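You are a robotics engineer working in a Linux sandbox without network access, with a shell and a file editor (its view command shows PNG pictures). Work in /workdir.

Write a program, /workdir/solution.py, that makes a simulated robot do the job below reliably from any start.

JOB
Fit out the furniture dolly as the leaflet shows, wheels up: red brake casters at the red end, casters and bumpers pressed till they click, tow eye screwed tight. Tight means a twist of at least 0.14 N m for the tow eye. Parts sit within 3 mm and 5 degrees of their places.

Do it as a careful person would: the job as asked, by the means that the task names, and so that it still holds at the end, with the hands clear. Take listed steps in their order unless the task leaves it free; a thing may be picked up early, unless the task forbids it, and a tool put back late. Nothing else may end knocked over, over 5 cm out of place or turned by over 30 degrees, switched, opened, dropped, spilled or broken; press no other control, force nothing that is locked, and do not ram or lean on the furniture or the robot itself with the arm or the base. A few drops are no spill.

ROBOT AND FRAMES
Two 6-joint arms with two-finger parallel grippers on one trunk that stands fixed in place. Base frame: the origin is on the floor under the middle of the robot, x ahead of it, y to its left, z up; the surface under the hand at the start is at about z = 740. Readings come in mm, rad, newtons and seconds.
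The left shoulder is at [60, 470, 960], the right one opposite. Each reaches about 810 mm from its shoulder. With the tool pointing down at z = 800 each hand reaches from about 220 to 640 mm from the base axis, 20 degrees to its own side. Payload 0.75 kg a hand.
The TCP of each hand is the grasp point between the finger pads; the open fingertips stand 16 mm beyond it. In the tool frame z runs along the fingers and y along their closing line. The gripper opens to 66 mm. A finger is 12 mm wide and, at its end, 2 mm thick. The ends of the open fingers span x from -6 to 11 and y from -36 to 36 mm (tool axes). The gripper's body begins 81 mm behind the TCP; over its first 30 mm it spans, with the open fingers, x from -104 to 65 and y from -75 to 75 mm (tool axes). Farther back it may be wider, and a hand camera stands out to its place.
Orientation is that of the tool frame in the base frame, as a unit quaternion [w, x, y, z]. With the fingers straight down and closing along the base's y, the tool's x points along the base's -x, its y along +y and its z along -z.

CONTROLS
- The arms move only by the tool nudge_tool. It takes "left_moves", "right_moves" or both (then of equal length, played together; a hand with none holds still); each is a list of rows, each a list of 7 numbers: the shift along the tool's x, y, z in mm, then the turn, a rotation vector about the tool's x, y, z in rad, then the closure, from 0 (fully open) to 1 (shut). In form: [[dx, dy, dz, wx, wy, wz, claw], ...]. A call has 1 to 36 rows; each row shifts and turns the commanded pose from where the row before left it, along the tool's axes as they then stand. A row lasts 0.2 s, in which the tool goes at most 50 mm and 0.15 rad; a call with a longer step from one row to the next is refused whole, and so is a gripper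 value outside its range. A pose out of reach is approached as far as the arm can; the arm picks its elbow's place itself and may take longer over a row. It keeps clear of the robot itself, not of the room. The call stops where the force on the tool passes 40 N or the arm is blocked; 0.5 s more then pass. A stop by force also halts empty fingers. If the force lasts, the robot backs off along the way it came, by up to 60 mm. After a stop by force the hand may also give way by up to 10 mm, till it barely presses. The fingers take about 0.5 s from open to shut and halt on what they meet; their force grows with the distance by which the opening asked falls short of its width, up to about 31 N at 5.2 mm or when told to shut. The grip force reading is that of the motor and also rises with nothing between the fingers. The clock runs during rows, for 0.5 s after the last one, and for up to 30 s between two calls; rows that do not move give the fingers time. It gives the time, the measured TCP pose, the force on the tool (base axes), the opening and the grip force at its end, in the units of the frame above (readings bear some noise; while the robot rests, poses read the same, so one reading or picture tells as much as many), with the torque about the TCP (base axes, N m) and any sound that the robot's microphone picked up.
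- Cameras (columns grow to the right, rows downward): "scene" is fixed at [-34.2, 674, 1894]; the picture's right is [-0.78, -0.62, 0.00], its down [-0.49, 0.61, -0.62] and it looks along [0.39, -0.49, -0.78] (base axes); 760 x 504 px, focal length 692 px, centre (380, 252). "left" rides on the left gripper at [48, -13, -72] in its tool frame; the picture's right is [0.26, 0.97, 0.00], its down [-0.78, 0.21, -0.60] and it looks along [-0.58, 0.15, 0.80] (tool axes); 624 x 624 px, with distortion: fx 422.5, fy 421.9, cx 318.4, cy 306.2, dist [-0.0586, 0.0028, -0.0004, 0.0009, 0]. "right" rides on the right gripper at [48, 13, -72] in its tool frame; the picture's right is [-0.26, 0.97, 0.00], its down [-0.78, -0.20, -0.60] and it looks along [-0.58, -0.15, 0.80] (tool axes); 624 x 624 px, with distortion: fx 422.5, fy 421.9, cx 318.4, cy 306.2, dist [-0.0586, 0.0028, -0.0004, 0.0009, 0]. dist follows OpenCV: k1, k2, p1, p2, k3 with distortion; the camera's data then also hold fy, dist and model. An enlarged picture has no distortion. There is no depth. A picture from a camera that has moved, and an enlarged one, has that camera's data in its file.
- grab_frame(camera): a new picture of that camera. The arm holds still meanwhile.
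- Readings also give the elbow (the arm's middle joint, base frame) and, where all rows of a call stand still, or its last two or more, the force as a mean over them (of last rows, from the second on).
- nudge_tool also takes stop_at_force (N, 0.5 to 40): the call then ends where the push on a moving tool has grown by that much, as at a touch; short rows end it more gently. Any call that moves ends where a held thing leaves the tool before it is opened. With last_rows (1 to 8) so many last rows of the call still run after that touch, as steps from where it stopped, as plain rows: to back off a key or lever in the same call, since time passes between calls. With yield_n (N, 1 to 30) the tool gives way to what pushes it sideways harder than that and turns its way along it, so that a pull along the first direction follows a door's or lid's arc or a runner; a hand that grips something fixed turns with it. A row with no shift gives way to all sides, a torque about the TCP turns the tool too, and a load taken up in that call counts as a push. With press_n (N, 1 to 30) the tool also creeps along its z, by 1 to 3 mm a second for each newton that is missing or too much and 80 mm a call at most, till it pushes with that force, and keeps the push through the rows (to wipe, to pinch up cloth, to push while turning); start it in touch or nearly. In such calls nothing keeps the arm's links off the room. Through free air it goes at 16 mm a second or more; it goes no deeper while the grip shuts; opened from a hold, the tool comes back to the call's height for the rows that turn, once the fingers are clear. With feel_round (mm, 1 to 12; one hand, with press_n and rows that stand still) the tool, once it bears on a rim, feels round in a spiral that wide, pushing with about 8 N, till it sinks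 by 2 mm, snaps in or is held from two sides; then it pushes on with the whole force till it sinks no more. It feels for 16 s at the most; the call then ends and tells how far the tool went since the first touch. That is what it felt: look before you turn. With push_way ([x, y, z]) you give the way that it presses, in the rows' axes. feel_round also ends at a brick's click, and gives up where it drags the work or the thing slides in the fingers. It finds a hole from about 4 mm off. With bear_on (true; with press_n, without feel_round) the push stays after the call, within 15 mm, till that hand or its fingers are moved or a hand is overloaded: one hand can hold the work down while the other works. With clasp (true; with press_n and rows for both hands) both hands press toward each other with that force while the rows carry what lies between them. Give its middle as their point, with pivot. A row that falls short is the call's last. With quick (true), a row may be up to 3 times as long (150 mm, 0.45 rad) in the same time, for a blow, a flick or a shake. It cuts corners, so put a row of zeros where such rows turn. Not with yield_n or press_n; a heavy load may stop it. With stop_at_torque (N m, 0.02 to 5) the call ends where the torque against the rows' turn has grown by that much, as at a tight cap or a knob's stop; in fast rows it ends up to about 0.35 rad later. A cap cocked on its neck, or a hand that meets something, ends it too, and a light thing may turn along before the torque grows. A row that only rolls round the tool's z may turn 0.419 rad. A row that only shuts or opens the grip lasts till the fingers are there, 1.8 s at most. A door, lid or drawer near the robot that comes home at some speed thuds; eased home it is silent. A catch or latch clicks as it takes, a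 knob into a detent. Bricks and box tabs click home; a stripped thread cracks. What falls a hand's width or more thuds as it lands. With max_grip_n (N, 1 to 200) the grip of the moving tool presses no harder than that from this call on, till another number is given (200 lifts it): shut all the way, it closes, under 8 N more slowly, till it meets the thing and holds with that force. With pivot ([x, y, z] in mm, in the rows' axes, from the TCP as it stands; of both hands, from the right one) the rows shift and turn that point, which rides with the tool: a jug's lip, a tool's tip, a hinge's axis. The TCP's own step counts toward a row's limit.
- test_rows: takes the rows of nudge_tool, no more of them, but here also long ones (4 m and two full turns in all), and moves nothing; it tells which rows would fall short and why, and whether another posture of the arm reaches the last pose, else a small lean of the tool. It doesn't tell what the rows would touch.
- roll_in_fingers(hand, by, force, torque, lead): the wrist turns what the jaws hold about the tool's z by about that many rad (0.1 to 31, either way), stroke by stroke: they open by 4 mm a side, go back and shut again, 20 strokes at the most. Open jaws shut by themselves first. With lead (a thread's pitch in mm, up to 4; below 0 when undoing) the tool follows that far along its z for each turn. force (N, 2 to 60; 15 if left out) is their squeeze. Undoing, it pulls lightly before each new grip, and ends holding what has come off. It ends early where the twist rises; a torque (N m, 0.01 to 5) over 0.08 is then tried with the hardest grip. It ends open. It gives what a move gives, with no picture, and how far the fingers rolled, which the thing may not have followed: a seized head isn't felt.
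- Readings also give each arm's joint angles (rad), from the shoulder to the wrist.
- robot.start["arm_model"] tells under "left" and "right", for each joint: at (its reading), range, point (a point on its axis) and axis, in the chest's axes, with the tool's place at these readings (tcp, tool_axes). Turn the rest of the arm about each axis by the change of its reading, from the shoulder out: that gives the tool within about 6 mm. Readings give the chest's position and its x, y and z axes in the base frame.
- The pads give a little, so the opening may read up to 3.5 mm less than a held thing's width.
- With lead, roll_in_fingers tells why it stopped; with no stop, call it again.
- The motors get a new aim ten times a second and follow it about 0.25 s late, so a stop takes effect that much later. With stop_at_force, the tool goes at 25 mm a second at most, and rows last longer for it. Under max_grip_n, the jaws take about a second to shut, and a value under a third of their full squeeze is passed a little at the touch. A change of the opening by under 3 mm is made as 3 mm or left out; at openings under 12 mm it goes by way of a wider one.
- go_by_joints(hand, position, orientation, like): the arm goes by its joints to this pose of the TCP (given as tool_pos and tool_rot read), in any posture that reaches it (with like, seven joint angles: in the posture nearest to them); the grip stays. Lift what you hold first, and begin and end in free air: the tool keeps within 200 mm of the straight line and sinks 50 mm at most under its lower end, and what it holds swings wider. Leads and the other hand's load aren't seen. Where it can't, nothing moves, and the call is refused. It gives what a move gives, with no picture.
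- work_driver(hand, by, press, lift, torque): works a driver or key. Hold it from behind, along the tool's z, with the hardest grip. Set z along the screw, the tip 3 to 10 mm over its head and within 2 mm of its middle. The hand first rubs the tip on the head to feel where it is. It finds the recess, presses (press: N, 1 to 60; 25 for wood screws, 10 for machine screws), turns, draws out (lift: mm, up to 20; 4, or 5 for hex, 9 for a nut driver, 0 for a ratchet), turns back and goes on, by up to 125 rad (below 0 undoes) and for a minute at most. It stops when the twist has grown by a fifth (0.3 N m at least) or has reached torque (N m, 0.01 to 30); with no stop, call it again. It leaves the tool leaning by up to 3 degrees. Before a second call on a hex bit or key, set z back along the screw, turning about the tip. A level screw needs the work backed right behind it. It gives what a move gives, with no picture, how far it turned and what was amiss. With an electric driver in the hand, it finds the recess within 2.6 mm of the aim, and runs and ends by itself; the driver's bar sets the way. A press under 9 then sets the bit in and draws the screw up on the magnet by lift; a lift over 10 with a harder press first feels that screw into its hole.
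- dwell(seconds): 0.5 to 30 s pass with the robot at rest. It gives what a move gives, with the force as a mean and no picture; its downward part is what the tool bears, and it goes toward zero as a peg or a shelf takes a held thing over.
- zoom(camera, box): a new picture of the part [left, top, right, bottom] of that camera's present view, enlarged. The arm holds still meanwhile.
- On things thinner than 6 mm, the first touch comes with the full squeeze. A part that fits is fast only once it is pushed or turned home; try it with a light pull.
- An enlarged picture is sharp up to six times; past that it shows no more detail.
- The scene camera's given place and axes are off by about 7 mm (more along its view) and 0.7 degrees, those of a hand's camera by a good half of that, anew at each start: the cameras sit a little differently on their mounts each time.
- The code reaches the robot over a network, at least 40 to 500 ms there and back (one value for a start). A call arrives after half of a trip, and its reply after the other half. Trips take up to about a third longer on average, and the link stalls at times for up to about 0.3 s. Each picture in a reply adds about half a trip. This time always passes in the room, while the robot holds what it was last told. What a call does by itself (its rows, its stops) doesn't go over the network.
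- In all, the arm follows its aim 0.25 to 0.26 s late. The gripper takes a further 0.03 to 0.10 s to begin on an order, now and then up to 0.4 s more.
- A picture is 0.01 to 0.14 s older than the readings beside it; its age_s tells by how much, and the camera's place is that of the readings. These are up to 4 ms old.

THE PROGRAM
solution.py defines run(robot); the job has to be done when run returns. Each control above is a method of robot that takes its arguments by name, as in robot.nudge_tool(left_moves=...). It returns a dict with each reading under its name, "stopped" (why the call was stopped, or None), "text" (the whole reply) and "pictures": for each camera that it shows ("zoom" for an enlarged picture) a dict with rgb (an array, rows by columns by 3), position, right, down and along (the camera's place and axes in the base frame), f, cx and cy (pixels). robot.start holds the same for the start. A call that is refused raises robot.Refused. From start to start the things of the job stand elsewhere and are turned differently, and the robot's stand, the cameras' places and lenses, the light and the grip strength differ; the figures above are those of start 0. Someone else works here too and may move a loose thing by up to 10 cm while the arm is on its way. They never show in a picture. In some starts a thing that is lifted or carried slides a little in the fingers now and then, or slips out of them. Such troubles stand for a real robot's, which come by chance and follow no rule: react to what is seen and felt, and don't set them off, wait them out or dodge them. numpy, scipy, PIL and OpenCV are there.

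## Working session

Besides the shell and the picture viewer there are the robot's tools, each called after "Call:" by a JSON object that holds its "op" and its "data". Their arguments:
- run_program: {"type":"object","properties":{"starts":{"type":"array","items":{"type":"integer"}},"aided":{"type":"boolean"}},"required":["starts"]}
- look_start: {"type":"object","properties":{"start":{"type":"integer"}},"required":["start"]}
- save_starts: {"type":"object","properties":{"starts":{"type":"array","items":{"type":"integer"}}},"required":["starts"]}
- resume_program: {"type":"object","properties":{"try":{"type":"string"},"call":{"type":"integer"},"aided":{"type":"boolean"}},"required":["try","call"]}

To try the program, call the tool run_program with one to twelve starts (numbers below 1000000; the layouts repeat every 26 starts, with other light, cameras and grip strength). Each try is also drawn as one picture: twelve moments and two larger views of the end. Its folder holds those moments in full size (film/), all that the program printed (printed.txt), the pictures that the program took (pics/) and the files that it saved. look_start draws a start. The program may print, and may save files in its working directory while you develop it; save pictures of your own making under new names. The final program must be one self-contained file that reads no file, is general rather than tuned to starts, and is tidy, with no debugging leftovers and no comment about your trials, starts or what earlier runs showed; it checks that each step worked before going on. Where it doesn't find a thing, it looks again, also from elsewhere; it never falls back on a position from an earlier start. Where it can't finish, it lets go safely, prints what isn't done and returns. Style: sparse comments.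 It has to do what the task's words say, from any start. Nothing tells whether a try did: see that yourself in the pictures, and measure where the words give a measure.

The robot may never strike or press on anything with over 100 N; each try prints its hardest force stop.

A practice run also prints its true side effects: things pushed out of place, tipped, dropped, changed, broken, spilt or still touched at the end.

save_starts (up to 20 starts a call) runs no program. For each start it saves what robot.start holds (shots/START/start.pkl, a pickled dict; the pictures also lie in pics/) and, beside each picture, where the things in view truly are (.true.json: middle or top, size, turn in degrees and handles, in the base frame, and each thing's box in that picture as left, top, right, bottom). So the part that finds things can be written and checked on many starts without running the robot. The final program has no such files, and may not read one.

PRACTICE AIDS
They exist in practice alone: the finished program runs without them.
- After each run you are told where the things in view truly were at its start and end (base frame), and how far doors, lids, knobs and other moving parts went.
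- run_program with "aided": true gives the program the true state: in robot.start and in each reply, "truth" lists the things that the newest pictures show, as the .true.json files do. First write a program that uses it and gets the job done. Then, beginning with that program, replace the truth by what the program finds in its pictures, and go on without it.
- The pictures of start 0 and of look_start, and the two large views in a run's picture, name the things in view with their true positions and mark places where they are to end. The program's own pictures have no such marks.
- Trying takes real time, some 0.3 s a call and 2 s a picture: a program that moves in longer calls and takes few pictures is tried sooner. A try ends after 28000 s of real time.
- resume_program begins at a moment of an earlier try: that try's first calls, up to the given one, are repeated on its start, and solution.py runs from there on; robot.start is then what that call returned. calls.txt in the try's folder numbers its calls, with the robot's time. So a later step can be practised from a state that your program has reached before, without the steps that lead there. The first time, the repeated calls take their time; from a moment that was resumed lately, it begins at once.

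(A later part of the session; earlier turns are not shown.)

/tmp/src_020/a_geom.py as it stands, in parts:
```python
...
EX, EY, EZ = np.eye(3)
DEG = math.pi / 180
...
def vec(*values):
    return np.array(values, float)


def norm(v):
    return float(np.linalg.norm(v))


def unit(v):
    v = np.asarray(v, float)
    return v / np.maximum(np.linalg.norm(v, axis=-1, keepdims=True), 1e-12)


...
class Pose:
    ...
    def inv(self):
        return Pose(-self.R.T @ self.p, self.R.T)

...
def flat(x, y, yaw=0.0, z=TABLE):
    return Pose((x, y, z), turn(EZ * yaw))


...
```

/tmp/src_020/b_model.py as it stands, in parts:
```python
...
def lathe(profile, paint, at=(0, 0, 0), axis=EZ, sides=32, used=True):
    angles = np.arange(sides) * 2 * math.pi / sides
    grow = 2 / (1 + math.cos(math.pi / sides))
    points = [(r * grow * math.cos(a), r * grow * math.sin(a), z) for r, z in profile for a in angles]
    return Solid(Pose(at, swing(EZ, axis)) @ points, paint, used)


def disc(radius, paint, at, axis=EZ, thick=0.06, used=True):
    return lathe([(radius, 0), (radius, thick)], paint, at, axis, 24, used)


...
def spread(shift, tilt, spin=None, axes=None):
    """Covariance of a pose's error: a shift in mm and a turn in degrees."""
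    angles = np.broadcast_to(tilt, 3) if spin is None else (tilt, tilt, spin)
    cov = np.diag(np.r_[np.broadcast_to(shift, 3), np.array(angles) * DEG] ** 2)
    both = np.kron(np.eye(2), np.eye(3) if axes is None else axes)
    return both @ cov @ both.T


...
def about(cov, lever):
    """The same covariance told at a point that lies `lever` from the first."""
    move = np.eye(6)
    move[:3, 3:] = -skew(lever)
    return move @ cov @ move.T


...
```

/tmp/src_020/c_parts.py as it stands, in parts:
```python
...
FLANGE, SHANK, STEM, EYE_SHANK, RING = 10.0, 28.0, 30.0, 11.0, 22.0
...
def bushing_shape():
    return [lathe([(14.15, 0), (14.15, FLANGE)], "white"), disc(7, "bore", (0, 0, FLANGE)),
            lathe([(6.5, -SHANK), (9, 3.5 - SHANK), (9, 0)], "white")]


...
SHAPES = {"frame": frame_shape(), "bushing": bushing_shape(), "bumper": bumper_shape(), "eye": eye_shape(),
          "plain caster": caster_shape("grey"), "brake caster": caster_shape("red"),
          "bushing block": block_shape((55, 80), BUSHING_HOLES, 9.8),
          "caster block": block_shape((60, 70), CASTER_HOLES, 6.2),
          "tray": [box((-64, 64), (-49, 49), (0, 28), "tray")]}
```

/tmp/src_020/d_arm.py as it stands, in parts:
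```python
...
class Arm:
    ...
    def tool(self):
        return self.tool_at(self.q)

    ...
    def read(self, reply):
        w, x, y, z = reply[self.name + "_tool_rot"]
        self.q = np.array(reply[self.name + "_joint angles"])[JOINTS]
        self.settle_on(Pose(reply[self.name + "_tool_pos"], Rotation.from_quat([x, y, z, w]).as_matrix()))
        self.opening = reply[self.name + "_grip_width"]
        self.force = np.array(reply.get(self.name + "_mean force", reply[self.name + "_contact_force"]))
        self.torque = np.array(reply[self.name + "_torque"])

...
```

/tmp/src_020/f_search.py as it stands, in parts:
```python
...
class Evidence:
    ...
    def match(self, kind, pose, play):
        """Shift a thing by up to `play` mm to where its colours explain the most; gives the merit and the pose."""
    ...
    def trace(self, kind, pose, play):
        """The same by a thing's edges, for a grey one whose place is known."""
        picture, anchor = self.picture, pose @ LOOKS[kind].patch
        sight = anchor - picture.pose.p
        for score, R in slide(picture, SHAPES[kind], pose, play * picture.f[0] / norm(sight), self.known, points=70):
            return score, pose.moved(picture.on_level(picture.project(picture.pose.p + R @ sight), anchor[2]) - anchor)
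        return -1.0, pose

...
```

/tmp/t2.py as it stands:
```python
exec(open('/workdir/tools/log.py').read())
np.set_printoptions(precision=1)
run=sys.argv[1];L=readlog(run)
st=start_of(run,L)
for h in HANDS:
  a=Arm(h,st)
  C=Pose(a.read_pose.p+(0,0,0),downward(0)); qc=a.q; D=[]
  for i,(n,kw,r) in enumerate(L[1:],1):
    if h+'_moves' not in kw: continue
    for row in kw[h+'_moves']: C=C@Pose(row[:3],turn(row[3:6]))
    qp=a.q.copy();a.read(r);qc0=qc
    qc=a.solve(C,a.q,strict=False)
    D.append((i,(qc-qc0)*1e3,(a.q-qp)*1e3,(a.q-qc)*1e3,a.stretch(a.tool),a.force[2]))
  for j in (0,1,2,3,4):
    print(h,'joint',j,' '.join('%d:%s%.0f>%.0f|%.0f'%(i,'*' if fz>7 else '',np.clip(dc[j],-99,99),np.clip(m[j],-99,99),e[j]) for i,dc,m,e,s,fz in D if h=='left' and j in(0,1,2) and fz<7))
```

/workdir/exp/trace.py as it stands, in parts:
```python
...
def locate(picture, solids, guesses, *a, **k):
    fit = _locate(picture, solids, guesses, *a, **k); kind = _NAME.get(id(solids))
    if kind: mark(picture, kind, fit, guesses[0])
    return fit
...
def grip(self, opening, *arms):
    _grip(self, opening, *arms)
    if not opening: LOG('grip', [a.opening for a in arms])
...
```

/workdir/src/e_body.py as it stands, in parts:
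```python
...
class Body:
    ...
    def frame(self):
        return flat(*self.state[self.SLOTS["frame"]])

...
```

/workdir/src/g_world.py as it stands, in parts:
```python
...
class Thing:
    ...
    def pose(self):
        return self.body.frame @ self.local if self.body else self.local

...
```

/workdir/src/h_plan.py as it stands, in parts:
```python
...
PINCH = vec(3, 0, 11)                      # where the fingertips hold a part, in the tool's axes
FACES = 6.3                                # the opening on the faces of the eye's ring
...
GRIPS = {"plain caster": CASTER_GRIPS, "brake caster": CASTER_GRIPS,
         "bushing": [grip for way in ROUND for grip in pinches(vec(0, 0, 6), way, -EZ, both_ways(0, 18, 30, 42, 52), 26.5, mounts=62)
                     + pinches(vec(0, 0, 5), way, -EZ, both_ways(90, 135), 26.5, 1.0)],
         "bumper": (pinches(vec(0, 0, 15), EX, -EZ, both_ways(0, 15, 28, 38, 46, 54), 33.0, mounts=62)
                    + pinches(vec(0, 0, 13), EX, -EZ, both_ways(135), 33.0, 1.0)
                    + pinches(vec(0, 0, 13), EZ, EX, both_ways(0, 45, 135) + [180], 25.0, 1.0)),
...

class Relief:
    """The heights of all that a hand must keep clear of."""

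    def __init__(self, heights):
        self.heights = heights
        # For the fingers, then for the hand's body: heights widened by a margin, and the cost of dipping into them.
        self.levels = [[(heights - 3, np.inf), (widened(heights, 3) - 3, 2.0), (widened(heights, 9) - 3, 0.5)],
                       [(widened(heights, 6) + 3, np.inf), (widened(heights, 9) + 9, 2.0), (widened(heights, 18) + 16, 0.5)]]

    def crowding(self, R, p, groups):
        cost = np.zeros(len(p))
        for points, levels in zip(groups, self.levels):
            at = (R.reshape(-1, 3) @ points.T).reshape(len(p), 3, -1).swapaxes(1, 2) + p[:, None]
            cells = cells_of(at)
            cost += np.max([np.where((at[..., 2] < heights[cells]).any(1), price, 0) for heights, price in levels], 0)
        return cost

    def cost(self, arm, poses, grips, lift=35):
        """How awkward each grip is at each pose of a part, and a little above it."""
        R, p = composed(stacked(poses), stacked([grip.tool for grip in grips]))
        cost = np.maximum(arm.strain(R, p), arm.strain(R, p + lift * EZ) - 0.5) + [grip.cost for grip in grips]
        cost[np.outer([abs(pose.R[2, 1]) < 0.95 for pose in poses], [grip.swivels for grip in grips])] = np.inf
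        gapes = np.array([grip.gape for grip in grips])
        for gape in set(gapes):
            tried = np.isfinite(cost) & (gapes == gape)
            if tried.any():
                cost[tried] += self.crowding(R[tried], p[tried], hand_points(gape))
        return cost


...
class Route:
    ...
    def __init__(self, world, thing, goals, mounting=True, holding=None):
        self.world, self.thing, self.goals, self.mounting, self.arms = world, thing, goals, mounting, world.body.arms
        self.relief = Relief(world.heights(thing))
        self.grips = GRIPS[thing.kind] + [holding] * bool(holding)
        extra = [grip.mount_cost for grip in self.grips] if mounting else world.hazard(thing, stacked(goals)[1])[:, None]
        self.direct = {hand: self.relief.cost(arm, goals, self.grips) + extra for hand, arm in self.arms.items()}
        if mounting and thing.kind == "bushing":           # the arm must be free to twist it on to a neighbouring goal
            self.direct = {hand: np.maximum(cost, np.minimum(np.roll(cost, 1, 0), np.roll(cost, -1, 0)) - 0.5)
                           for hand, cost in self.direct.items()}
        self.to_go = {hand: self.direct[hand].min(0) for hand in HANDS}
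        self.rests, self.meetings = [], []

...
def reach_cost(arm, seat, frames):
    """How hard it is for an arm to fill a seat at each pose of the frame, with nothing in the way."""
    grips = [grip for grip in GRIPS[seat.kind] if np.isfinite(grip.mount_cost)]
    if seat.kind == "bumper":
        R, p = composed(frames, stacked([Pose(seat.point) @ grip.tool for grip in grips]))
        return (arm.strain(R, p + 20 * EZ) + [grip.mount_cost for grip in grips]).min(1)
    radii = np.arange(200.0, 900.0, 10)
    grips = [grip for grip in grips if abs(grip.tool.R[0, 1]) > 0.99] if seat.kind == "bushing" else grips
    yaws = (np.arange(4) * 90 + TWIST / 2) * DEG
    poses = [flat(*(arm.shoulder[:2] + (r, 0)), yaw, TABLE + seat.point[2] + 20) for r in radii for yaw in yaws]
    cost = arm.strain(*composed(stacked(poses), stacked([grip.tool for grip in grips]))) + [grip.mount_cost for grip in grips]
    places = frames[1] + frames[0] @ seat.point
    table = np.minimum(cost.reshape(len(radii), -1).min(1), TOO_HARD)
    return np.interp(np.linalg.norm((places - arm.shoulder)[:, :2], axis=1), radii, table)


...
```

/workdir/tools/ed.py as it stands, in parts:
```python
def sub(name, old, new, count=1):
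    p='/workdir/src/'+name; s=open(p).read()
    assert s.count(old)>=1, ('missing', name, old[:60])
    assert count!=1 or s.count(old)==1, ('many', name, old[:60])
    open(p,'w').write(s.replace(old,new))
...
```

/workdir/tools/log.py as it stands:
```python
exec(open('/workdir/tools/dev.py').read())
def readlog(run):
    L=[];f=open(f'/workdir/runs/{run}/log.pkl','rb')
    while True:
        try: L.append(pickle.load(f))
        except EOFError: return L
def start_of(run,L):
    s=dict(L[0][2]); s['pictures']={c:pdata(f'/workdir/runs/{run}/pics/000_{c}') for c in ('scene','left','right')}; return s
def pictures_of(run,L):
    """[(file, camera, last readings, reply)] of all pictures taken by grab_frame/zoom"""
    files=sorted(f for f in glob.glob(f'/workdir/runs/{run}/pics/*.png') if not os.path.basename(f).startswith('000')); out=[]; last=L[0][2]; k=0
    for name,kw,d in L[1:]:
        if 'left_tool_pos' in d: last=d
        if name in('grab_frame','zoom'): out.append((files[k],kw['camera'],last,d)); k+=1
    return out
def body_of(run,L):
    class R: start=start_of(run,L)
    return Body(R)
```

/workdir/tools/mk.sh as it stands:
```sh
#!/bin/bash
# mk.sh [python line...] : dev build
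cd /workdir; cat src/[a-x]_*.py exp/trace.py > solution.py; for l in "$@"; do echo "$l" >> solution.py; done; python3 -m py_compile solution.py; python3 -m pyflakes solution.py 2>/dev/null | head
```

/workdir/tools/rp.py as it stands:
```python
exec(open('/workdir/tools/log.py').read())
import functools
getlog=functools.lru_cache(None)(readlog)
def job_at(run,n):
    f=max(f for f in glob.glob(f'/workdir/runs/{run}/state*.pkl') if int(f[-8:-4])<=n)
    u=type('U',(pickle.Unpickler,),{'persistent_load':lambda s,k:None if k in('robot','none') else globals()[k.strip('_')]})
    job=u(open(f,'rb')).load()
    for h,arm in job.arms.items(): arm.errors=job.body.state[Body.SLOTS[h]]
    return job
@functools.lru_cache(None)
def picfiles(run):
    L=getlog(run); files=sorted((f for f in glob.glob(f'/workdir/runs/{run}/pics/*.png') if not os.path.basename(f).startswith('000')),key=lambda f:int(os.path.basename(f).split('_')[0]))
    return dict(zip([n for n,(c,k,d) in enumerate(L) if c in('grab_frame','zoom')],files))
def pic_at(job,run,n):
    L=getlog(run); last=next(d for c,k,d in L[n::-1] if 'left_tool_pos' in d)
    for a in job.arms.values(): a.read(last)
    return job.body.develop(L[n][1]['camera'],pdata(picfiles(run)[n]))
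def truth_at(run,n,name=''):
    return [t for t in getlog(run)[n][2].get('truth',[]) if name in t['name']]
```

```bash
cd /workdir; cat > /tmp/e5.py <<'EOF'
exec(open('/workdir/tools/ed.py').read())
sub('h_plan.py','''class Relief:
''','''def at_work(grips):
    """The grips as the hand stands when it fits the part: however it took the eye's faces, it turns it plumb."""
    return [GRIPS["eye"][0] if grip.width == FACES else grip for grip in grips]


class Relief:
''')
sub('h_plan.py','''        self.direct = {hand: self.relief.cost(arm, goals, self.grips) + extra for hand, arm in self.arms.items()}
''','''        grips = at_work(self.grips) if mounting else self.grips
        self.direct = {hand: self.relief.cost(arm, goals, grips) + extra for hand, arm in self.arms.items()}
''')
sub('h_plan.py','''    grips = [grip for grip in GRIPS[seat.kind] if np.isfinite(grip.mount_cost)]
''','''    grips = at_work(grip for grip in GRIPS[seat.kind] if np.isfinite(grip.mount_cost))
''')
EOF
python3 /tmp/e5.py; cat tools/t2.py; sed -n 283,350p src/h_plan.py; (python3 tools/t2.py 26 34 53 54 55 56 > /tmp/ta.txt 2>&1 &) ; (python3 tools/t2.py 57 58 59 61 62 63 > /tmp/tb.txt 2>&1 &)
```

```text
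exec(open('/workdir/tools/fake.py').read())
_b=Looker.take_in; ACC=[]
def take_in(self,pool,views,bar):
    n=len(self.world.things); _b(self,pool,views,bar)
Fake.search=lambda self,kinds,views,pool: self.world.missing() and print('   SEARCH',self.world.missing(),sorted([(round(float(self.belief(f,views)[0]),2),f.kind,np.round(self.error(f.kind,f.fit.pose)).tolist()) for f in pool],reverse=True)[:3])
_bel=Looker.belief; B={}
def belief(self,find,views):
    r=_bel(self,find,views); B[find]=(r[0],self.error(find.kind,r[1])); return r
Fake.belief=belief
for s in map(int,sys.argv[1:]):
    j=Fake(f'019_start{s}'); t0=time.process_time(); B.clear(); j.survey()
    tr=[(round(float(b),2),f.kind) for f,(b,e) in B.items() if any(norm(t.middle-f.middle)<10 and t.kind==f.kind for t in j.world.things) and e[0]<9 and f.kind!='tray' and abs(e[1])<12 and abs(e[2])<12]
    fa=[(round(float(b),2),f.kind,np.round(e).astype(int).tolist()) for f,(b,e) in B.items() if not(e[0]<9 and abs(e[1])<12 and abs(e[2])<12) and f.kind!='tray']
    print(s,'cpu %.0f'%(time.process_time()-t0),j.report(),'\n    lowest true',sorted(tr)[:2],'highest false',sorted(fa)[-2:],flush=True)
    w=j.world; pickle.dump(([(t.kind,t.pose.p,t.pose.R) for t in w.things],w.front,w.left,w.clear,w.beyond,j.body.state.copy()),open(f'/tmp/world{s}.pkl','wb'))
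FOOTPRINT = vec(170, 110)


def frame_stack(places):
    return turns(EZ, places[..., 2]), np.concatenate([places[..., :2], np.full(places.shape[:-1] + (1,), TABLE)], -1)


def room_beside(places, points):
    """How far points lie outside the frame at each of its places (x, y, yaw)."""
    R, p = frame_stack(places)
    local = (points - p[..., None, :2]) @ R[..., :2, :2]
    return (np.abs(local) - FOOTPRINT).max(-1).min(-1)


def borne(world, frames, point):
    """Whether the table is right under this point of the frame."""
    return (frames[1] + frames[0] @ point)[..., 0] > world.front + 12


class Shift:
    """A slide of the frame along a path, the parts that lie in its way and the hands' grips on its rails."""

    def __init__(self, path, in_the_way):
        self.path, self.in_the_way, self.grips = [flat(*place) for place in path], in_the_way, {}

    def swept(self):
        return widened(heights_of([([box(*zip(-FOOTPRINT, FOOTPRINT), (0, 1), "wood")], pose) for pose in self.path]), 12) > TABLE

    def find_grips(self, world):
        scene = [(SHAPES[thing.kind], thing.pose) for thing in world.things if not thing.body and thing not in self.in_the_way]
        around = Relief(np.maximum(heights_of(scene), world.backdrop()))
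        carried = Relief(heights_of(world.scene()[:1] + [(SHAPES[thing.kind], thing.pose) for thing in world.things if thing.body]))
        carried.levels[0] = [(heights - 20 * (heights < TABLE + RAIL_TOP), price) for heights, price in carried.levels[0]]
        costs = {hand: np.maximum(around.cost(arm, self.path[::3], RAIL_GRIPS).max(0), carried.cost(arm, self.path[:1], RAIL_GRIPS)[0])
                 for hand, arm in world.body.arms.items()}
        options = {hand: [k for k in np.argsort(costs[hand])[:30] if costs[hand][k] < 6] for hand in HANDS}
        if not all(options.values()):
            return np.inf
        left, right = ([RAIL_GRIPS[k] for k in options[hand]] for hand in HANDS)
        apart = np.array([[(self.path[0].R @ (a.tool @ PINCH - b.tool @ PINCH)) for b in right] for a in left])
        total = costs["left"][options["left"], None] + costs["right"][options["right"]] + clashes(left, right) * 3
        total += np.where(apart[..., 1] > 100, np.maximum(200 - np.linalg.norm(apart, axis=2), 0) / 40, np.inf)
        a, b = np.unravel_index(total.argmin(), total.shape)
        self.grips = {"left": left[a], "right": right[b]}
        return total.min()


def shifts_for(world, seat, later):
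    """Slides of the frame that bring a seat into reach, and the later ones too if may be; the best first."""
    here, arms = world.body.state[Body.SLOTS["frame"]], world.body.arms
    moves = np.array(list(itertools.product(np.arange(-225, 81, 15), np.arange(-180, 181, 15), np.arange(-42, 43, 7) * DEG)))
    places = here + moves
    frames = frame_stack(places)
    margin = 35 * np.abs(np.sin(places[:, 2]))
    steady = np.all([borne(world, (frames[0], frames[1] - margin[:, None] * EX), vec(x, 0, 0)) for x in (-100, 100)], 0)
    keep = steady & borne(world, frames, seat.point) & (places[:, 0] < max(here[0] + 1, 480))
    moves, places = moves[keep], places[keep]
    frames = frame_stack(places)

    def need(seat):
        parts = [thing.pose.p for thing in world.loose(seat.kind)]
        price = 3 * RELAY if seat.kind == "eye" else RELAY
        detour = {hand: price * all(norm(point - arm.shoulder) > 740 for point in parts) for hand, arm in arms.items()}
        cost = np.min([reach_cost(arm, seat, frames) + detour[hand] for hand, arm in arms.items()], 0)
        return np.where(borne(world, frames, seat.point), cost, np.inf)

    cost = 1.5 * need(seat) + sum(np.minimum(need(other), 9) * (0.7 if other.kind in ("bumper", "eye") else 0.35) for other in later)
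    cost += np.linalg.norm(moves * (1, 1, 200), axis=1) / 120 + 4 * (np.abs(wrap(places[:, 2] - world.first_yaw)) > 28.5 * DEG)
```

```bash
cd /workdir; ls -t /tmp/*.py | head -8; cat /tmp/b3.py; cat /tmp/b2.py | head -40
```

```text
/tmp/e5.py
/tmp/e2.py
/tmp/e1.py
/tmp/f2.py
/tmp/w1.py
/tmp/b3.py
/tmp/b2.py
/tmp/b1.py
exec(open('/workdir/tools/rp.py').read())
import re
OFF={'plain caster':(2.5,0,10),'brake caster':(12,0,10),'end bumper':(0,0,13)}
for run in '020_start78 020_start80 020_start86 020_start89 020_start83 018_start29 018_start30 018_start32'.split():
    L=getlog(run); on=False; rows=[]
    for l in open(f'/workdir/runs/{run}/trace.txt'):
        m=re.match(r'\s*(\d+)\s+\d+\s+(.*)',l)
        if not m: continue
        n,t=int(m[1]),m[2]
        if t.startswith('=== fill'): name=t[9:].split(' cpu')[0].replace('bumper','end bumper')
        if t.startswith('press_home') and '=' not in t:
            on=True; hand=t.split()[1]; seat=vec(*eval(t.split('seat')[1]),0); seat[1]=np.sign(seat[1])*82.5; rows.append([]); 
        elif t.startswith(('!!','enter =')): on=False
        elif on and t.startswith('lower'):
            T=L[n][2].get('truth',[]); F=[x for x in T if x['name']=='dolly frame']; B=[x for x in T if x['name']==name]
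            if not F or not B: continue
            hole=flat(*F[0]['centre'][:2],F[0]['yaw']*DEG)@seat; b=min(B,key=lambda b:norm((b['centre']-hole)[:2]))
            o=unit((hole-vec(60,470 if hand=='L' else -470,0))*(1,1,0)); d=b['centre']-turn(EZ*b['yaw']*DEG)@OFF[name]-hole
            g=re.search(r'rad (\S+) tan (\S+) h (\S+)',t); R=qR(L[n][2][('left' if hand=='L' else 'right')+'_tool_rot'])
            look=unit((R@vec(-.58,.15*(1 if hand=='L' else -1),.8))*(1,1,0)); e=d*(1,1,0)-float(g[1])*o-float(g[2])*np.cross(EZ,o)
            rows[-1].append((name,e@look,e@np.cross(EZ,look),b['centre'][2]-(775 if 'bum' in name else 801)-float(g[3]),b['tilt']))
    print(run[-2:],' | '.join(r[0][0][:5]+' n%d %.1f %.1f dz %.1f t%.0f'%(len(r),*np.mean([x[1:] for x in r[:3]],0)) for r in rows if r))
exec(open('/workdir/tools/rp.py').read())
import re
for run in '020_start78 020_start80 020_start86 020_start89 018_start29 018_start30 018_start32'.split():
    L=getlog(run); on=False; rows=[]
    for l in open(f'/workdir/runs/{run}/trace.txt'):
        m=re.match(r'\s*(\d+)\s+\d+\s+(.*)',l)
        if not m: continue
        n,t=int(m[1]),m[2]
        if t.startswith('drop_in') and '=' not in t: on=True; hand=t.split()[1]; seat=vec(*eval(t.split('seat')[1]),0); seat[1]=np.sign(seat[1])*82.5; rows.append([])
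        elif t.startswith(('drop_in =','!!','enter =')): on=False
        elif on and t.startswith('lower'):
            T=L[n][2].get('truth',[]); F=[x for x in T if x['name']=='dolly frame']; B=[x for x in T if x['name']=='caster bushing']
            if not F or not B: continue
            hole=flat(*F[0]['centre'][:2],F[0]['yaw']*DEG)@seat; b=min(B,key=lambda b:norm((b['centre']-hole)[:2]))
            o=unit((hole-vec(60,470 if hand=='L' else -470,0))*(1,1,0)); d=b['centre']-hole
            g=re.search(r'rad (\S+) tan (\S+) h (\S+)',t); R=qR(L[n][2][('left' if hand=='L' else 'right')+'_tool_rot'])
            look=unit((R@vec(-.58,.15*(1 if hand=='L' else -1),.8))*(1,1,0)); e=d*(1,1,0)-float(g[1])*o-float(g[2])*np.cross(EZ,o)
            if b['tilt']<2 and b['centre'][2]>=800: rows[-1].append((e@look,e@np.cross(EZ,look),b['centre'][2]-772-float(g[3]),b['centre'][2]==800,np.degrees(np.arccos(-R[2,2])),np.degrees(np.arccos(look@o))))
    for r in rows:
        if r:
            r=np.array(r); c=r[:,3]>0
            print(run[-2:],'tilt %.0f look-vs-radial %.0f'%(r[0,4],r[0,5]),'free: along %.1f across %.1f dz %.1f'%tuple(r[~c,:3].mean(0)),'| contact n=%d along %.1f across %.1f dz %.1f'%(c.sum(),*r[c,:3].mean(0)) if c.any() else '')
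```

```bash
cd /workdir; cat > /tmp/b4.py <<'EOF'
exec(open('/workdir/tools/rp.py').read())
import re
def shape(r,s,f=FLANGE,b=7):
    return [lathe([(r, 0), (r, f)], "white"), disc(b, "bore", (0, 0, f)), lathe([(s-2.5, -SHANK), (s, 3.5 - SHANK), (s, 0)], "white")]
M={'old':shape(14.15,9),'a':shape(14.35,9.15),'b':shape(14.5,9.25),'c':shape(14.35,9),'d':shape(14.15,9.2)}
out={k:[] for k in M}
for run in '020_start78 020_start80 020_start86 020_start89'.split():
    L=getlog(run); on=False; seen=0
    for l in open(f'/workdir/runs/{run}/trace.txt'):
        m=re.match(r'\s*(\d+)\s+\d+\s+(.*)',l)
        if not m: continue
        n,t=int(m[1]),m[2]
        if t.startswith('drop_in') and '=' not in t: on=True; seen=0; seat=vec(*eval(t.split('seat')[1]),0); seat[1]=np.sign(seat[1])*82.5
        elif t.startswith(('drop_in =','!!','enter =')): on=False
        elif on and t.startswith('. bushing') and L[n][0]=='grab_frame':
            seen+=1
            if seen not in (2,3): continue
            job=job_at(run,n); pic=pic_at(job,run,n); T=L[n][2].get('truth',[])
            F=[x for x in T if x['name']=='dolly frame'][0]; Ft=flat(*F['centre'][:2],F['yaw']*DEG); hole=Ft@seat
            b=min([x for x in T if x['name']=='caster bushing'],key=lambda b:norm((b['centre']-hole)[:2]))
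            fr=locate(pic,SHAPES['frame'],[job.body.frame],about(spread(4,1),job.body.frame.p-pic.pose.p),40)
            rel=Ft.inv()@np.array(b['centre'],float)+EZ*9
            guess=Pose(fr.pose@rel,fr.pose.R); ray=unit(guess.p-pic.pose.p); s=''
            for k,sh in M.items():
                cov=about(spread((3,1,3),(1.2,3,1.2),axes=pic.tool.R),guess.p-pic.tool@PINCH)
                f=locate(pic,sh,[guess],cov,20,[(SHAPES['frame'],fr.pose)],'table')
                d=f.pose.p-guess.p; out[k].append((d@ray,norm(d-ray*(d@ray)),f.score)); s+=' | %s %.1f %.1f %.2f'%(k,*out[k][-1])
            print(run[-2:],n,'%.2f'%fr.score,s)
for k in M: print(k,np.round(np.median(out[k],0),2),np.round(np.mean(out[k],0),2))
EOF
python3 /tmp/b4.py 2>&1 | tail -45
```

```text
78 259 0.61  | old -2.1 1.5 0.91 | a -1.7 1.6 0.84 | b -1.5 1.7 0.79 | c -2.0 1.5 0.90 | d -1.8 1.7 0.83
78 276 0.64  | old -0.5 1.5 0.88 | a 0.1 1.6 0.83 | b 0.4 1.6 0.83 | c -0.4 1.5 0.85 | d 0.1 1.6 0.85
78 334 0.68  | old -2.5 1.1 0.83 | a -1.9 1.0 0.74 | b -1.7 0.9 0.70 | c -2.2 1.1 0.78 | d -2.1 0.9 0.78
78 348 0.69  | old -2.5 1.2 0.86 | a -2.1 1.2 0.76 | b -1.7 1.1 0.74 | c -2.3 1.3 0.80 | d -2.2 1.2 0.82
78 451 0.76  | old -0.7 0.7 0.77 | a 0.1 0.8 0.74 | b 0.6 0.8 0.71 | c -0.3 0.8 0.74 | d -0.3 0.7 0.76
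78 475 0.76  | old -3.1 0.7 0.81 | a -2.6 0.8 0.77 | b -2.2 0.8 0.75 | c -2.8 0.8 0.78 | d -2.7 0.7 0.77
78 487 0.71  | old -2.8 0.9 0.83 | a -2.4 0.8 0.80 | b -2.0 0.8 0.77 | c -2.6 0.9 0.79 | d -2.5 0.8 0.78
78 584 0.19  | old -2.6 7.6 0.09 | a -2.3 7.4 0.10 | b -2.6 7.3 0.09 | c 0.2 3.3 0.06 | d 0.3 3.2 0.08
78 597 0.36  | old -4.5 1.6 0.68 | a -3.6 1.6 0.67 | b -3.0 1.7 0.59 | c -4.2 1.6 0.69 | d -3.6 1.7 0.76
80 241 0.81  | old -1.9 0.5 0.79 | a -1.5 0.5 0.76 | b -1.2 0.6 0.75 | c -1.7 0.4 0.78 | d -1.6 0.5 0.76
80 253 0.67  | old -1.4 0.4 0.74 | a -1.1 0.5 0.72 | b -0.8 0.5 0.67 | c -1.2 0.4 0.75 | d -1.1 0.5 0.71
80 309 0.78  | old -1.7 0.6 0.73 | a -1.3 0.5 0.75 | b -0.9 0.5 0.74 | c -1.5 0.5 0.75 | d -1.5 0.5 0.72
80 309 0.78  | old -1.7 0.6 0.73 | a -1.3 0.5 0.75 | b -0.9 0.5 0.74 | c -1.5 0.5 0.75 | d -1.5 0.5 0.72
80 361 0.69  | old -2.0 0.9 0.79 | a -1.2 0.9 0.67 | b -0.7 0.9 0.67 | c -1.5 0.9 0.73 | d -1.6 0.8 0.75
80 400 0.88  | old -1.5 0.9 0.66 | a -0.6 0.9 0.64 | b -0.1 0.8 0.60 | c -1.0 0.8 0.64 | d -1.0 0.9 0.69
80 400 0.88  | old -1.5 0.9 0.66 | a -0.6 0.9 0.64 | b -0.1 0.8 0.60 | c -1.0 0.8 0.64 | d -1.0 0.9 0.69
86 204 0.81  | old -1.7 0.4 0.75 | a -1.1 0.5 0.72 | b -0.8 0.5 0.68 | c -1.5 0.4 0.74 | d -1.2 0.5 0.76
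86 204 0.81  | old -1.7 0.4 0.75 | a -1.1 0.5 0.72 | b -0.8 0.5 0.68 | c -1.5 0.4 0.74 | d -1.2 0.5 0.76
86 252 0.71  | old -0.5 1.1 0.75 | a 0.2 1.2 0.68 | b 0.7 1.3 0.58 | c 0.0 1.2 0.66 | d -0.2 1.2 0.75
86 276 0.74  | old -0.8 0.8 0.75 | a 0.4 0.9 0.72 | b 1.9 0.9 0.68 | c -0.9 0.8 0.71 | d 0.5 0.8 0.76
86 301 0.72  | old -1.1 0.6 0.66 | a -0.7 0.7 0.64 | b -0.3 0.7 0.64 | c -0.9 0.6 0.67 | d -0.8 0.8 0.68
86 301 0.72  | old -1.1 0.6 0.66 | a -0.7 0.7 0.64 | b -0.3 0.7 0.64 | c -0.9 0.6 0.67 | d -0.8 0.8 0.68
89 221 0.82  | old -2.8 0.6 0.78 | a -2.3 0.6 0.78 | b -1.9 0.7 0.77 | c -2.6 0.6 0.78 | d -2.4 0.6 0.77
old [-1.73  0.85  0.75] [-1.86  1.14  0.73]
a [-1.19  0.85  0.72] [-1.28  1.15  0.7 ]
b [-0.78  0.8   0.68] [-0.87  1.16  0.67]
c [-1.48  0.82  0.74] [-1.49  0.95  0.71]
d [-1.18  0.81  0.76] [-1.31  0.97  0.72]
```

```bash
cd /workdir; python3 - <<'EOF'
s=open('/tmp/b4.py').read()
s=s.replace('''def shape(r,s,f=FLANGE,b=7):
    return [lathe([(r, 0), (r, f)], "white"), disc(b, "bore", (0, 0, f)), lathe([(s-2.5, -SHANK), (s, 3.5 - SHANK), (s, 0)], "white")]''','''def shape(r,s,f=FLANGE,b=7,L=SHANK,c=2.5,h=3.5):
    return [lathe([(r, 0), (r, f)], "white"), disc(b, "bore", (0, 0, f)), lathe([(s-c, -L), (s, h - L), (s, 0)], "white")]
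print(truth_at('020_start78',259,'caster bushing')[0])''')
s=s.replace("M={'old':shape(14.15,9),'a':shape(14.35,9.15),'b':shape(14.5,9.25),'c':shape(14.35,9),'d':shape(14.15,9.2)}","M={'old':shape(14.15,9),'u':shape(14.4,9.15,10.17,7.12,28.5),'L':shape(14.15,9,L=28.6),'f':shape(14.15,9,f=10.4),'bore':shape(14.15,9,b=7.3),'sL':shape(14.15,9.2,L=28.6),'ch':shape(14.15,9,c=2,h=3.5),'ch2':shape(14.15,9,c=2.5,h=2.8)}")
s=s.replace("            print(run[-2:],n,'%.2f'%fr.score,s)\n","")
open('/tmp/b4.py','w').write(s)
EOF
python3 /tmp/b4.py 2>&1 | tail -45; cat /tmp/ta.txt /tmp/tb.txt
```

```text
{'name': 'caster bushing', 'centre': [692.0, 365.0, 759.0], 'size': [28.0, 27.0, 38.0], 'yaw': -130.0, 'tilt': 0, 'foot_top_z': [740.0, 778.0]}
old [-1.73  0.85  0.75] [-1.86  1.14  0.73]
u [-0.06  0.87  0.76] [-0.09  1.    0.73]
L [-1.03  0.82  0.79] [-1.14  1.15  0.77]
f [-0.99  0.95  0.75] [-1.09  0.9   0.73]
bore [-1.31  0.73  0.77] [-1.25  0.94  0.75]
sL [-0.51  0.84  0.78] [-0.6   0.94  0.76]
ch [-1.16  0.83  0.79] [-1.43  1.14  0.76]
ch2 [-1.34  0.83  0.77] [-1.28  1.15  0.74]
26 cpu 126 frame 4.6 missing [] edges 292 386 extra 0 [] 
    lowest true [(0.74, 'plain caster'), (0.79, 'brake caster')] highest false [(0.58, 'plain caster', [7, -139, 0]), (0.58, 'plain caster', [213, 150, 92])]
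57 cpu 84 frame 3.9 missing [] edges 296 290 extra 0 [] 
    lowest true [(0.78, 'plain caster'), (0.85, 'brake caster')] highest false [(0.36, 'bushing', [50, 0, 179]), (0.36, 'eye', [398, 62, 100])]
```

```bash
cd /workdir; python3 - <<'EOF'
import re
s=open('/tmp/b4.py').read()
s=re.sub(r"M=\{.*\}\n","M={'1':shape(14.25,9.1,10.1,7.25,28.5,2.1),'2':shape(14.2,9.1,10.2,7.3,28.5,2),'3':shape(14.15,9.05,10.2,7.3,28.5,2),'4':shape(14.3,9.1,10,7.3,28.3,2),'5':shape(14.3,9.15,10,7.4,28,1.8,3)}\n",s,1)
open('/tmp/b4.py','w').write(s)
EOF
python3 /tmp/b4.py 2>&1 | tail -5
```

```text
1 [0.21 0.75 0.81] [-0.02  1.02  0.79]
2 [0.41 0.76 0.82] [0.09 1.14 0.79]
3 [0.28 0.76 0.82] [0.03 0.94 0.79]
4 [0.06 0.76 0.81] [-0.16  0.97  0.78]
5 [0.05 0.77 0.81] [-0.05  1.17  0.78]<stdin>:3: DeprecationWarning: 'count' is passed as positional argument
```

```bash
cd /workdir; cat > /tmp/e5.py <<'EOF'
exec(open('/workdir/tools/ed.py').read())
sub('c_parts.py','''    return [lathe([(14.15, 0), (14.15, FLANGE)], "white"), disc(7, "bore", (0, 0, FLANGE)),
            lathe([(6.5, -SHANK), (9, 3.5 - SHANK), (9, 0)], "white")]''','''    return [lathe([(14.3, 0), (14.3, FLANGE)], "white"), disc(7.4, "bore", (0, 0, FLANGE)),
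            lathe([(7.35, -SHANK), (9.15, 3 - SHANK), (9.15, 0)], "white")]''')
EOF
python3 /tmp/e5.py; sleep 420; cat /tmp/ta.txt /tmp/tb.txt
```

```text
26 cpu 126 frame 4.6 missing [] edges 292 386 extra 0 [] 
    lowest true [(0.74, 'plain caster'), (0.79, 'brake caster')] highest false [(0.58, 'plain caster', [7, -139, 0]), (0.58, 'plain caster', [213, 150, 92])]
34 cpu 79 frame 2.8 missing [] edges 238 442 extra 0 [] 
    lowest true [(0.74, 'bushing'), (0.75, 'bushing')] highest false [(0.59, 'eye', [534, 12, 0]), (0.65, 'eye', [463, 41, 1])]
53 cpu 106 frame 2.0 missing [] edges 248 392 extra 0 [] 
    lowest true [(0.78, 'caster block'), (0.79, 'eye')] highest false [(0.52, 'brake caster', [76, 2, 1]), (0.55, 'plain caster', [199, 5, 91])]
54 cpu 70 frame 1.3 missing [] edges 242 388 extra 0 [] 
    lowest true [(0.8, 'bushing'), (0.86, 'brake caster')] highest false [(0.52, 'bumper', [163, 53, 180]), (0.6, 'eye', [526, 60, 0])]
55 cpu 93 frame 2.5 missing [] edges 292 490 extra 0 [] 
    lowest true [(0.73, 'plain caster'), (0.88, 'caster block')] highest false [(0.55, 'plain caster', [357, 14, 93]), (0.63, 'eye', [534, 38, 1])]
56 cpu 82 frame 1.5 missing [] edges 248 388 extra 0 [] 
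    lowest true [(0.73, 'bushing'), (0.73, 'bushing')] highest false [(0.5, 'bushing block', [573, 122, 0]), (0.54, 'bushing block', [34, 90, 1])]
57 cpu 84 frame 3.9 missing [] edges 296 290 extra 0 [] 
    lowest true [(0.78, 'plain caster'), (0.85, 'brake caster')] highest false [(0.36, 'bushing', [50, 0, 179]), (0.36, 'eye', [398, 62, 100])]
58 cpu 126 frame 4.8 missing [] edges 290 494 extra 0 [] 
    lowest true [(0.7, 'caster block'), (0.74, 'caster block')] highest false [(0.5, 'plain caster', [194, 134, 92]), (0.6, 'bushing', [26, 0, 0])]
59 cpu 93 frame 2.1 missing [] edges 244 436 extra 0 [] 
    lowest true [(0.83, 'plain caster'), (0.88, 'brake caster')] highest false [(0.57, 'eye', [470, -43, 1]), (0.58, 'plain caster', [123, -141, 93])]
61 cpu 69 frame 5.6 missing [] edges 290 442 extra 0 [] 
    lowest true [(0.79, 'bushing'), (0.79, 'bushing')] highest false [(0.86, 'bushing', [9, 0, 0]), (0.87, 'bushing', [9, 0, 0])]
62 cpu 86 frame 4.2 missing [] edges 248 344 extra 0 [] 
    lowest true [(0.85, 'plain caster'), (0.9, 'brake caster')] highest false [(0.39, 'plain caster', [459, 58, 93]), (0.54, 'plain caster', [526, -178, 93])]
63 cpu 77 frame 2.4 missing [] edges 242 488 extra 0 ['plain caster d8 yaw-11 tilt-0'] 
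    lowest true [(0.76, 'plain caster'), (0.78, 'bushing')] highest false [(0.62, 'eye', [519, 73, 2]), (0.75, 'plain caster', [11, -16, 0])]
```

```bash
cd /workdir; (python3 tools/p.py 57 26 34 53 54 55 > /tmp/pa.txt 2>&1 &) ; python3 tools/p.py 56 58 59 61 62 63 2>&1 | grep -v "plain\|brake" | cut -c1-200; sleep 25; grep -v "plain :\|brake :" /tmp/pa.txt | cut -c1-200; grep -c "TROUBLE\|FAILED" /tmp/pa.txt
```

```text
== 56 layout 4 cpu 15 
   bumper: L15(0.1) s543; R28(0.1) s523; 
   eye: aside:busL-18(0.0) >(440,257,32/0) SHIFT[-180,0,21] L0(1.6) s580; 
   bushin: L42(1.7) s553; L30(0.1) s545; L18(0.0) s409; L42(0.8) s464; 
== 58 layout 6 cpu 11 
   bumper: L15(0.0) s460; SHIFT[-75,30,0] SHIFT[15,-15,14] R15(6.0) >(351,-117,0/0) L28(3.0) s576; 
   eye: SHIFT[-15,15,-14] L0(2.8) s591; 
   bushin: L42(1.1) s544; L18(0.0) s517; L18(0.0) s458; L18(0.0) s423; 
== 59 layout 7 cpu 12 
   bumper: L15(0.0) s495; SHIFT[-120,-15,-339] R-15(6.4) >(387,18,0/0) L28(2.8) s549; 
   eye: L0(0.4) s491; 
   bushin: L42(1.2) s551; L30(0.0) s523; L18(0.0) s484; L18(0.0) s400; 
== 61 layout 9 cpu 5 
   bumper: L15(0.0) s496; SHIFT[-105,75,13] R28(5.8) >(342,-162,0/0) L38(2.3) s567; 
   eye: L0(2.6) s588; 
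   bushin: L30(0.6) s566; L18(0.0) s504; L30(0.0) s510; L30(0.4) s446; 
== 62 layout 10 cpu 10 
   bumper: L15(0.1) s538; aside:busL0(0.0) >(484,290,32/0) SHIFT[-135,45,28] R15(0.1) s513; 
   eye: L0(2.6) s576; 
   bushin: L42(2.8) s565; L42(1.2) s550; L18(0.0) s392; L18(0.0) s379; 
== 63 layout 11 cpu 32 
   bumper: L15(0.5) s388; SHIFT[-15,0,0] SHIFT[-45,0,0] R15(0.0) s500; 
   eye: L0(0.4) s442; 
   bushin: L30(0.1) s534; L18(0.0) s490; L18(0.0) s404; L18(0.0) s373; 
== 57 layout 5 cpu 30 
   bumper: R15(0.0) s470; L15(1.4) s561; 
   eye: aside:eyeL42r(9.0) DRAW s568 >(599,184,34/128) SHIFT[-105,15,-6] L9(5.2) s585; 
   bushin: L30(0.0) s508; L0(3.0) >(341,75,41/0) R30(0.0) s493; L30(0.0) s500; R52(4.0) s377; 
== 26 layout 0 cpu 10 
   bumper: L15(0.0) s519; aside:busL0(0.0) >(468,305,34/0) SHIFT[-120,59,-28] R38(0.9) s558; 
   eye: L0(1.1) s569; 
   bushin: L42(1.2) s544; L30(0.1) s535; SHIFT[30,-45,21] L18(0.0) s505; L30(0.2) s487; 
== 34 layout 8 cpu 5 
   bumper: L0(2.4) s456; R15(0.1) s536; 
   eye: L0(0.4) s490; 
   bushin: R30(0.2) s547; L18(0.0) s529; L30(0.1) s509; L30(0.2) s472; 
== 53 layout 1 cpu 6 
   bumper: L15(0.0) s517; SHIFT[-75,60,-28] R38(2.7) s580; 
   eye: L0(2.1) s585; 
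   bushin: L42(1.2) s546; L30(0.0) s512; L30(0.1) s504; L30(0.4) s449; 
0
```

```bash
cd /workdir; tools/mk.sh; rm -rf /tmp/src_021; cp -r src /tmp/src_021
```

```text
(no output)
```

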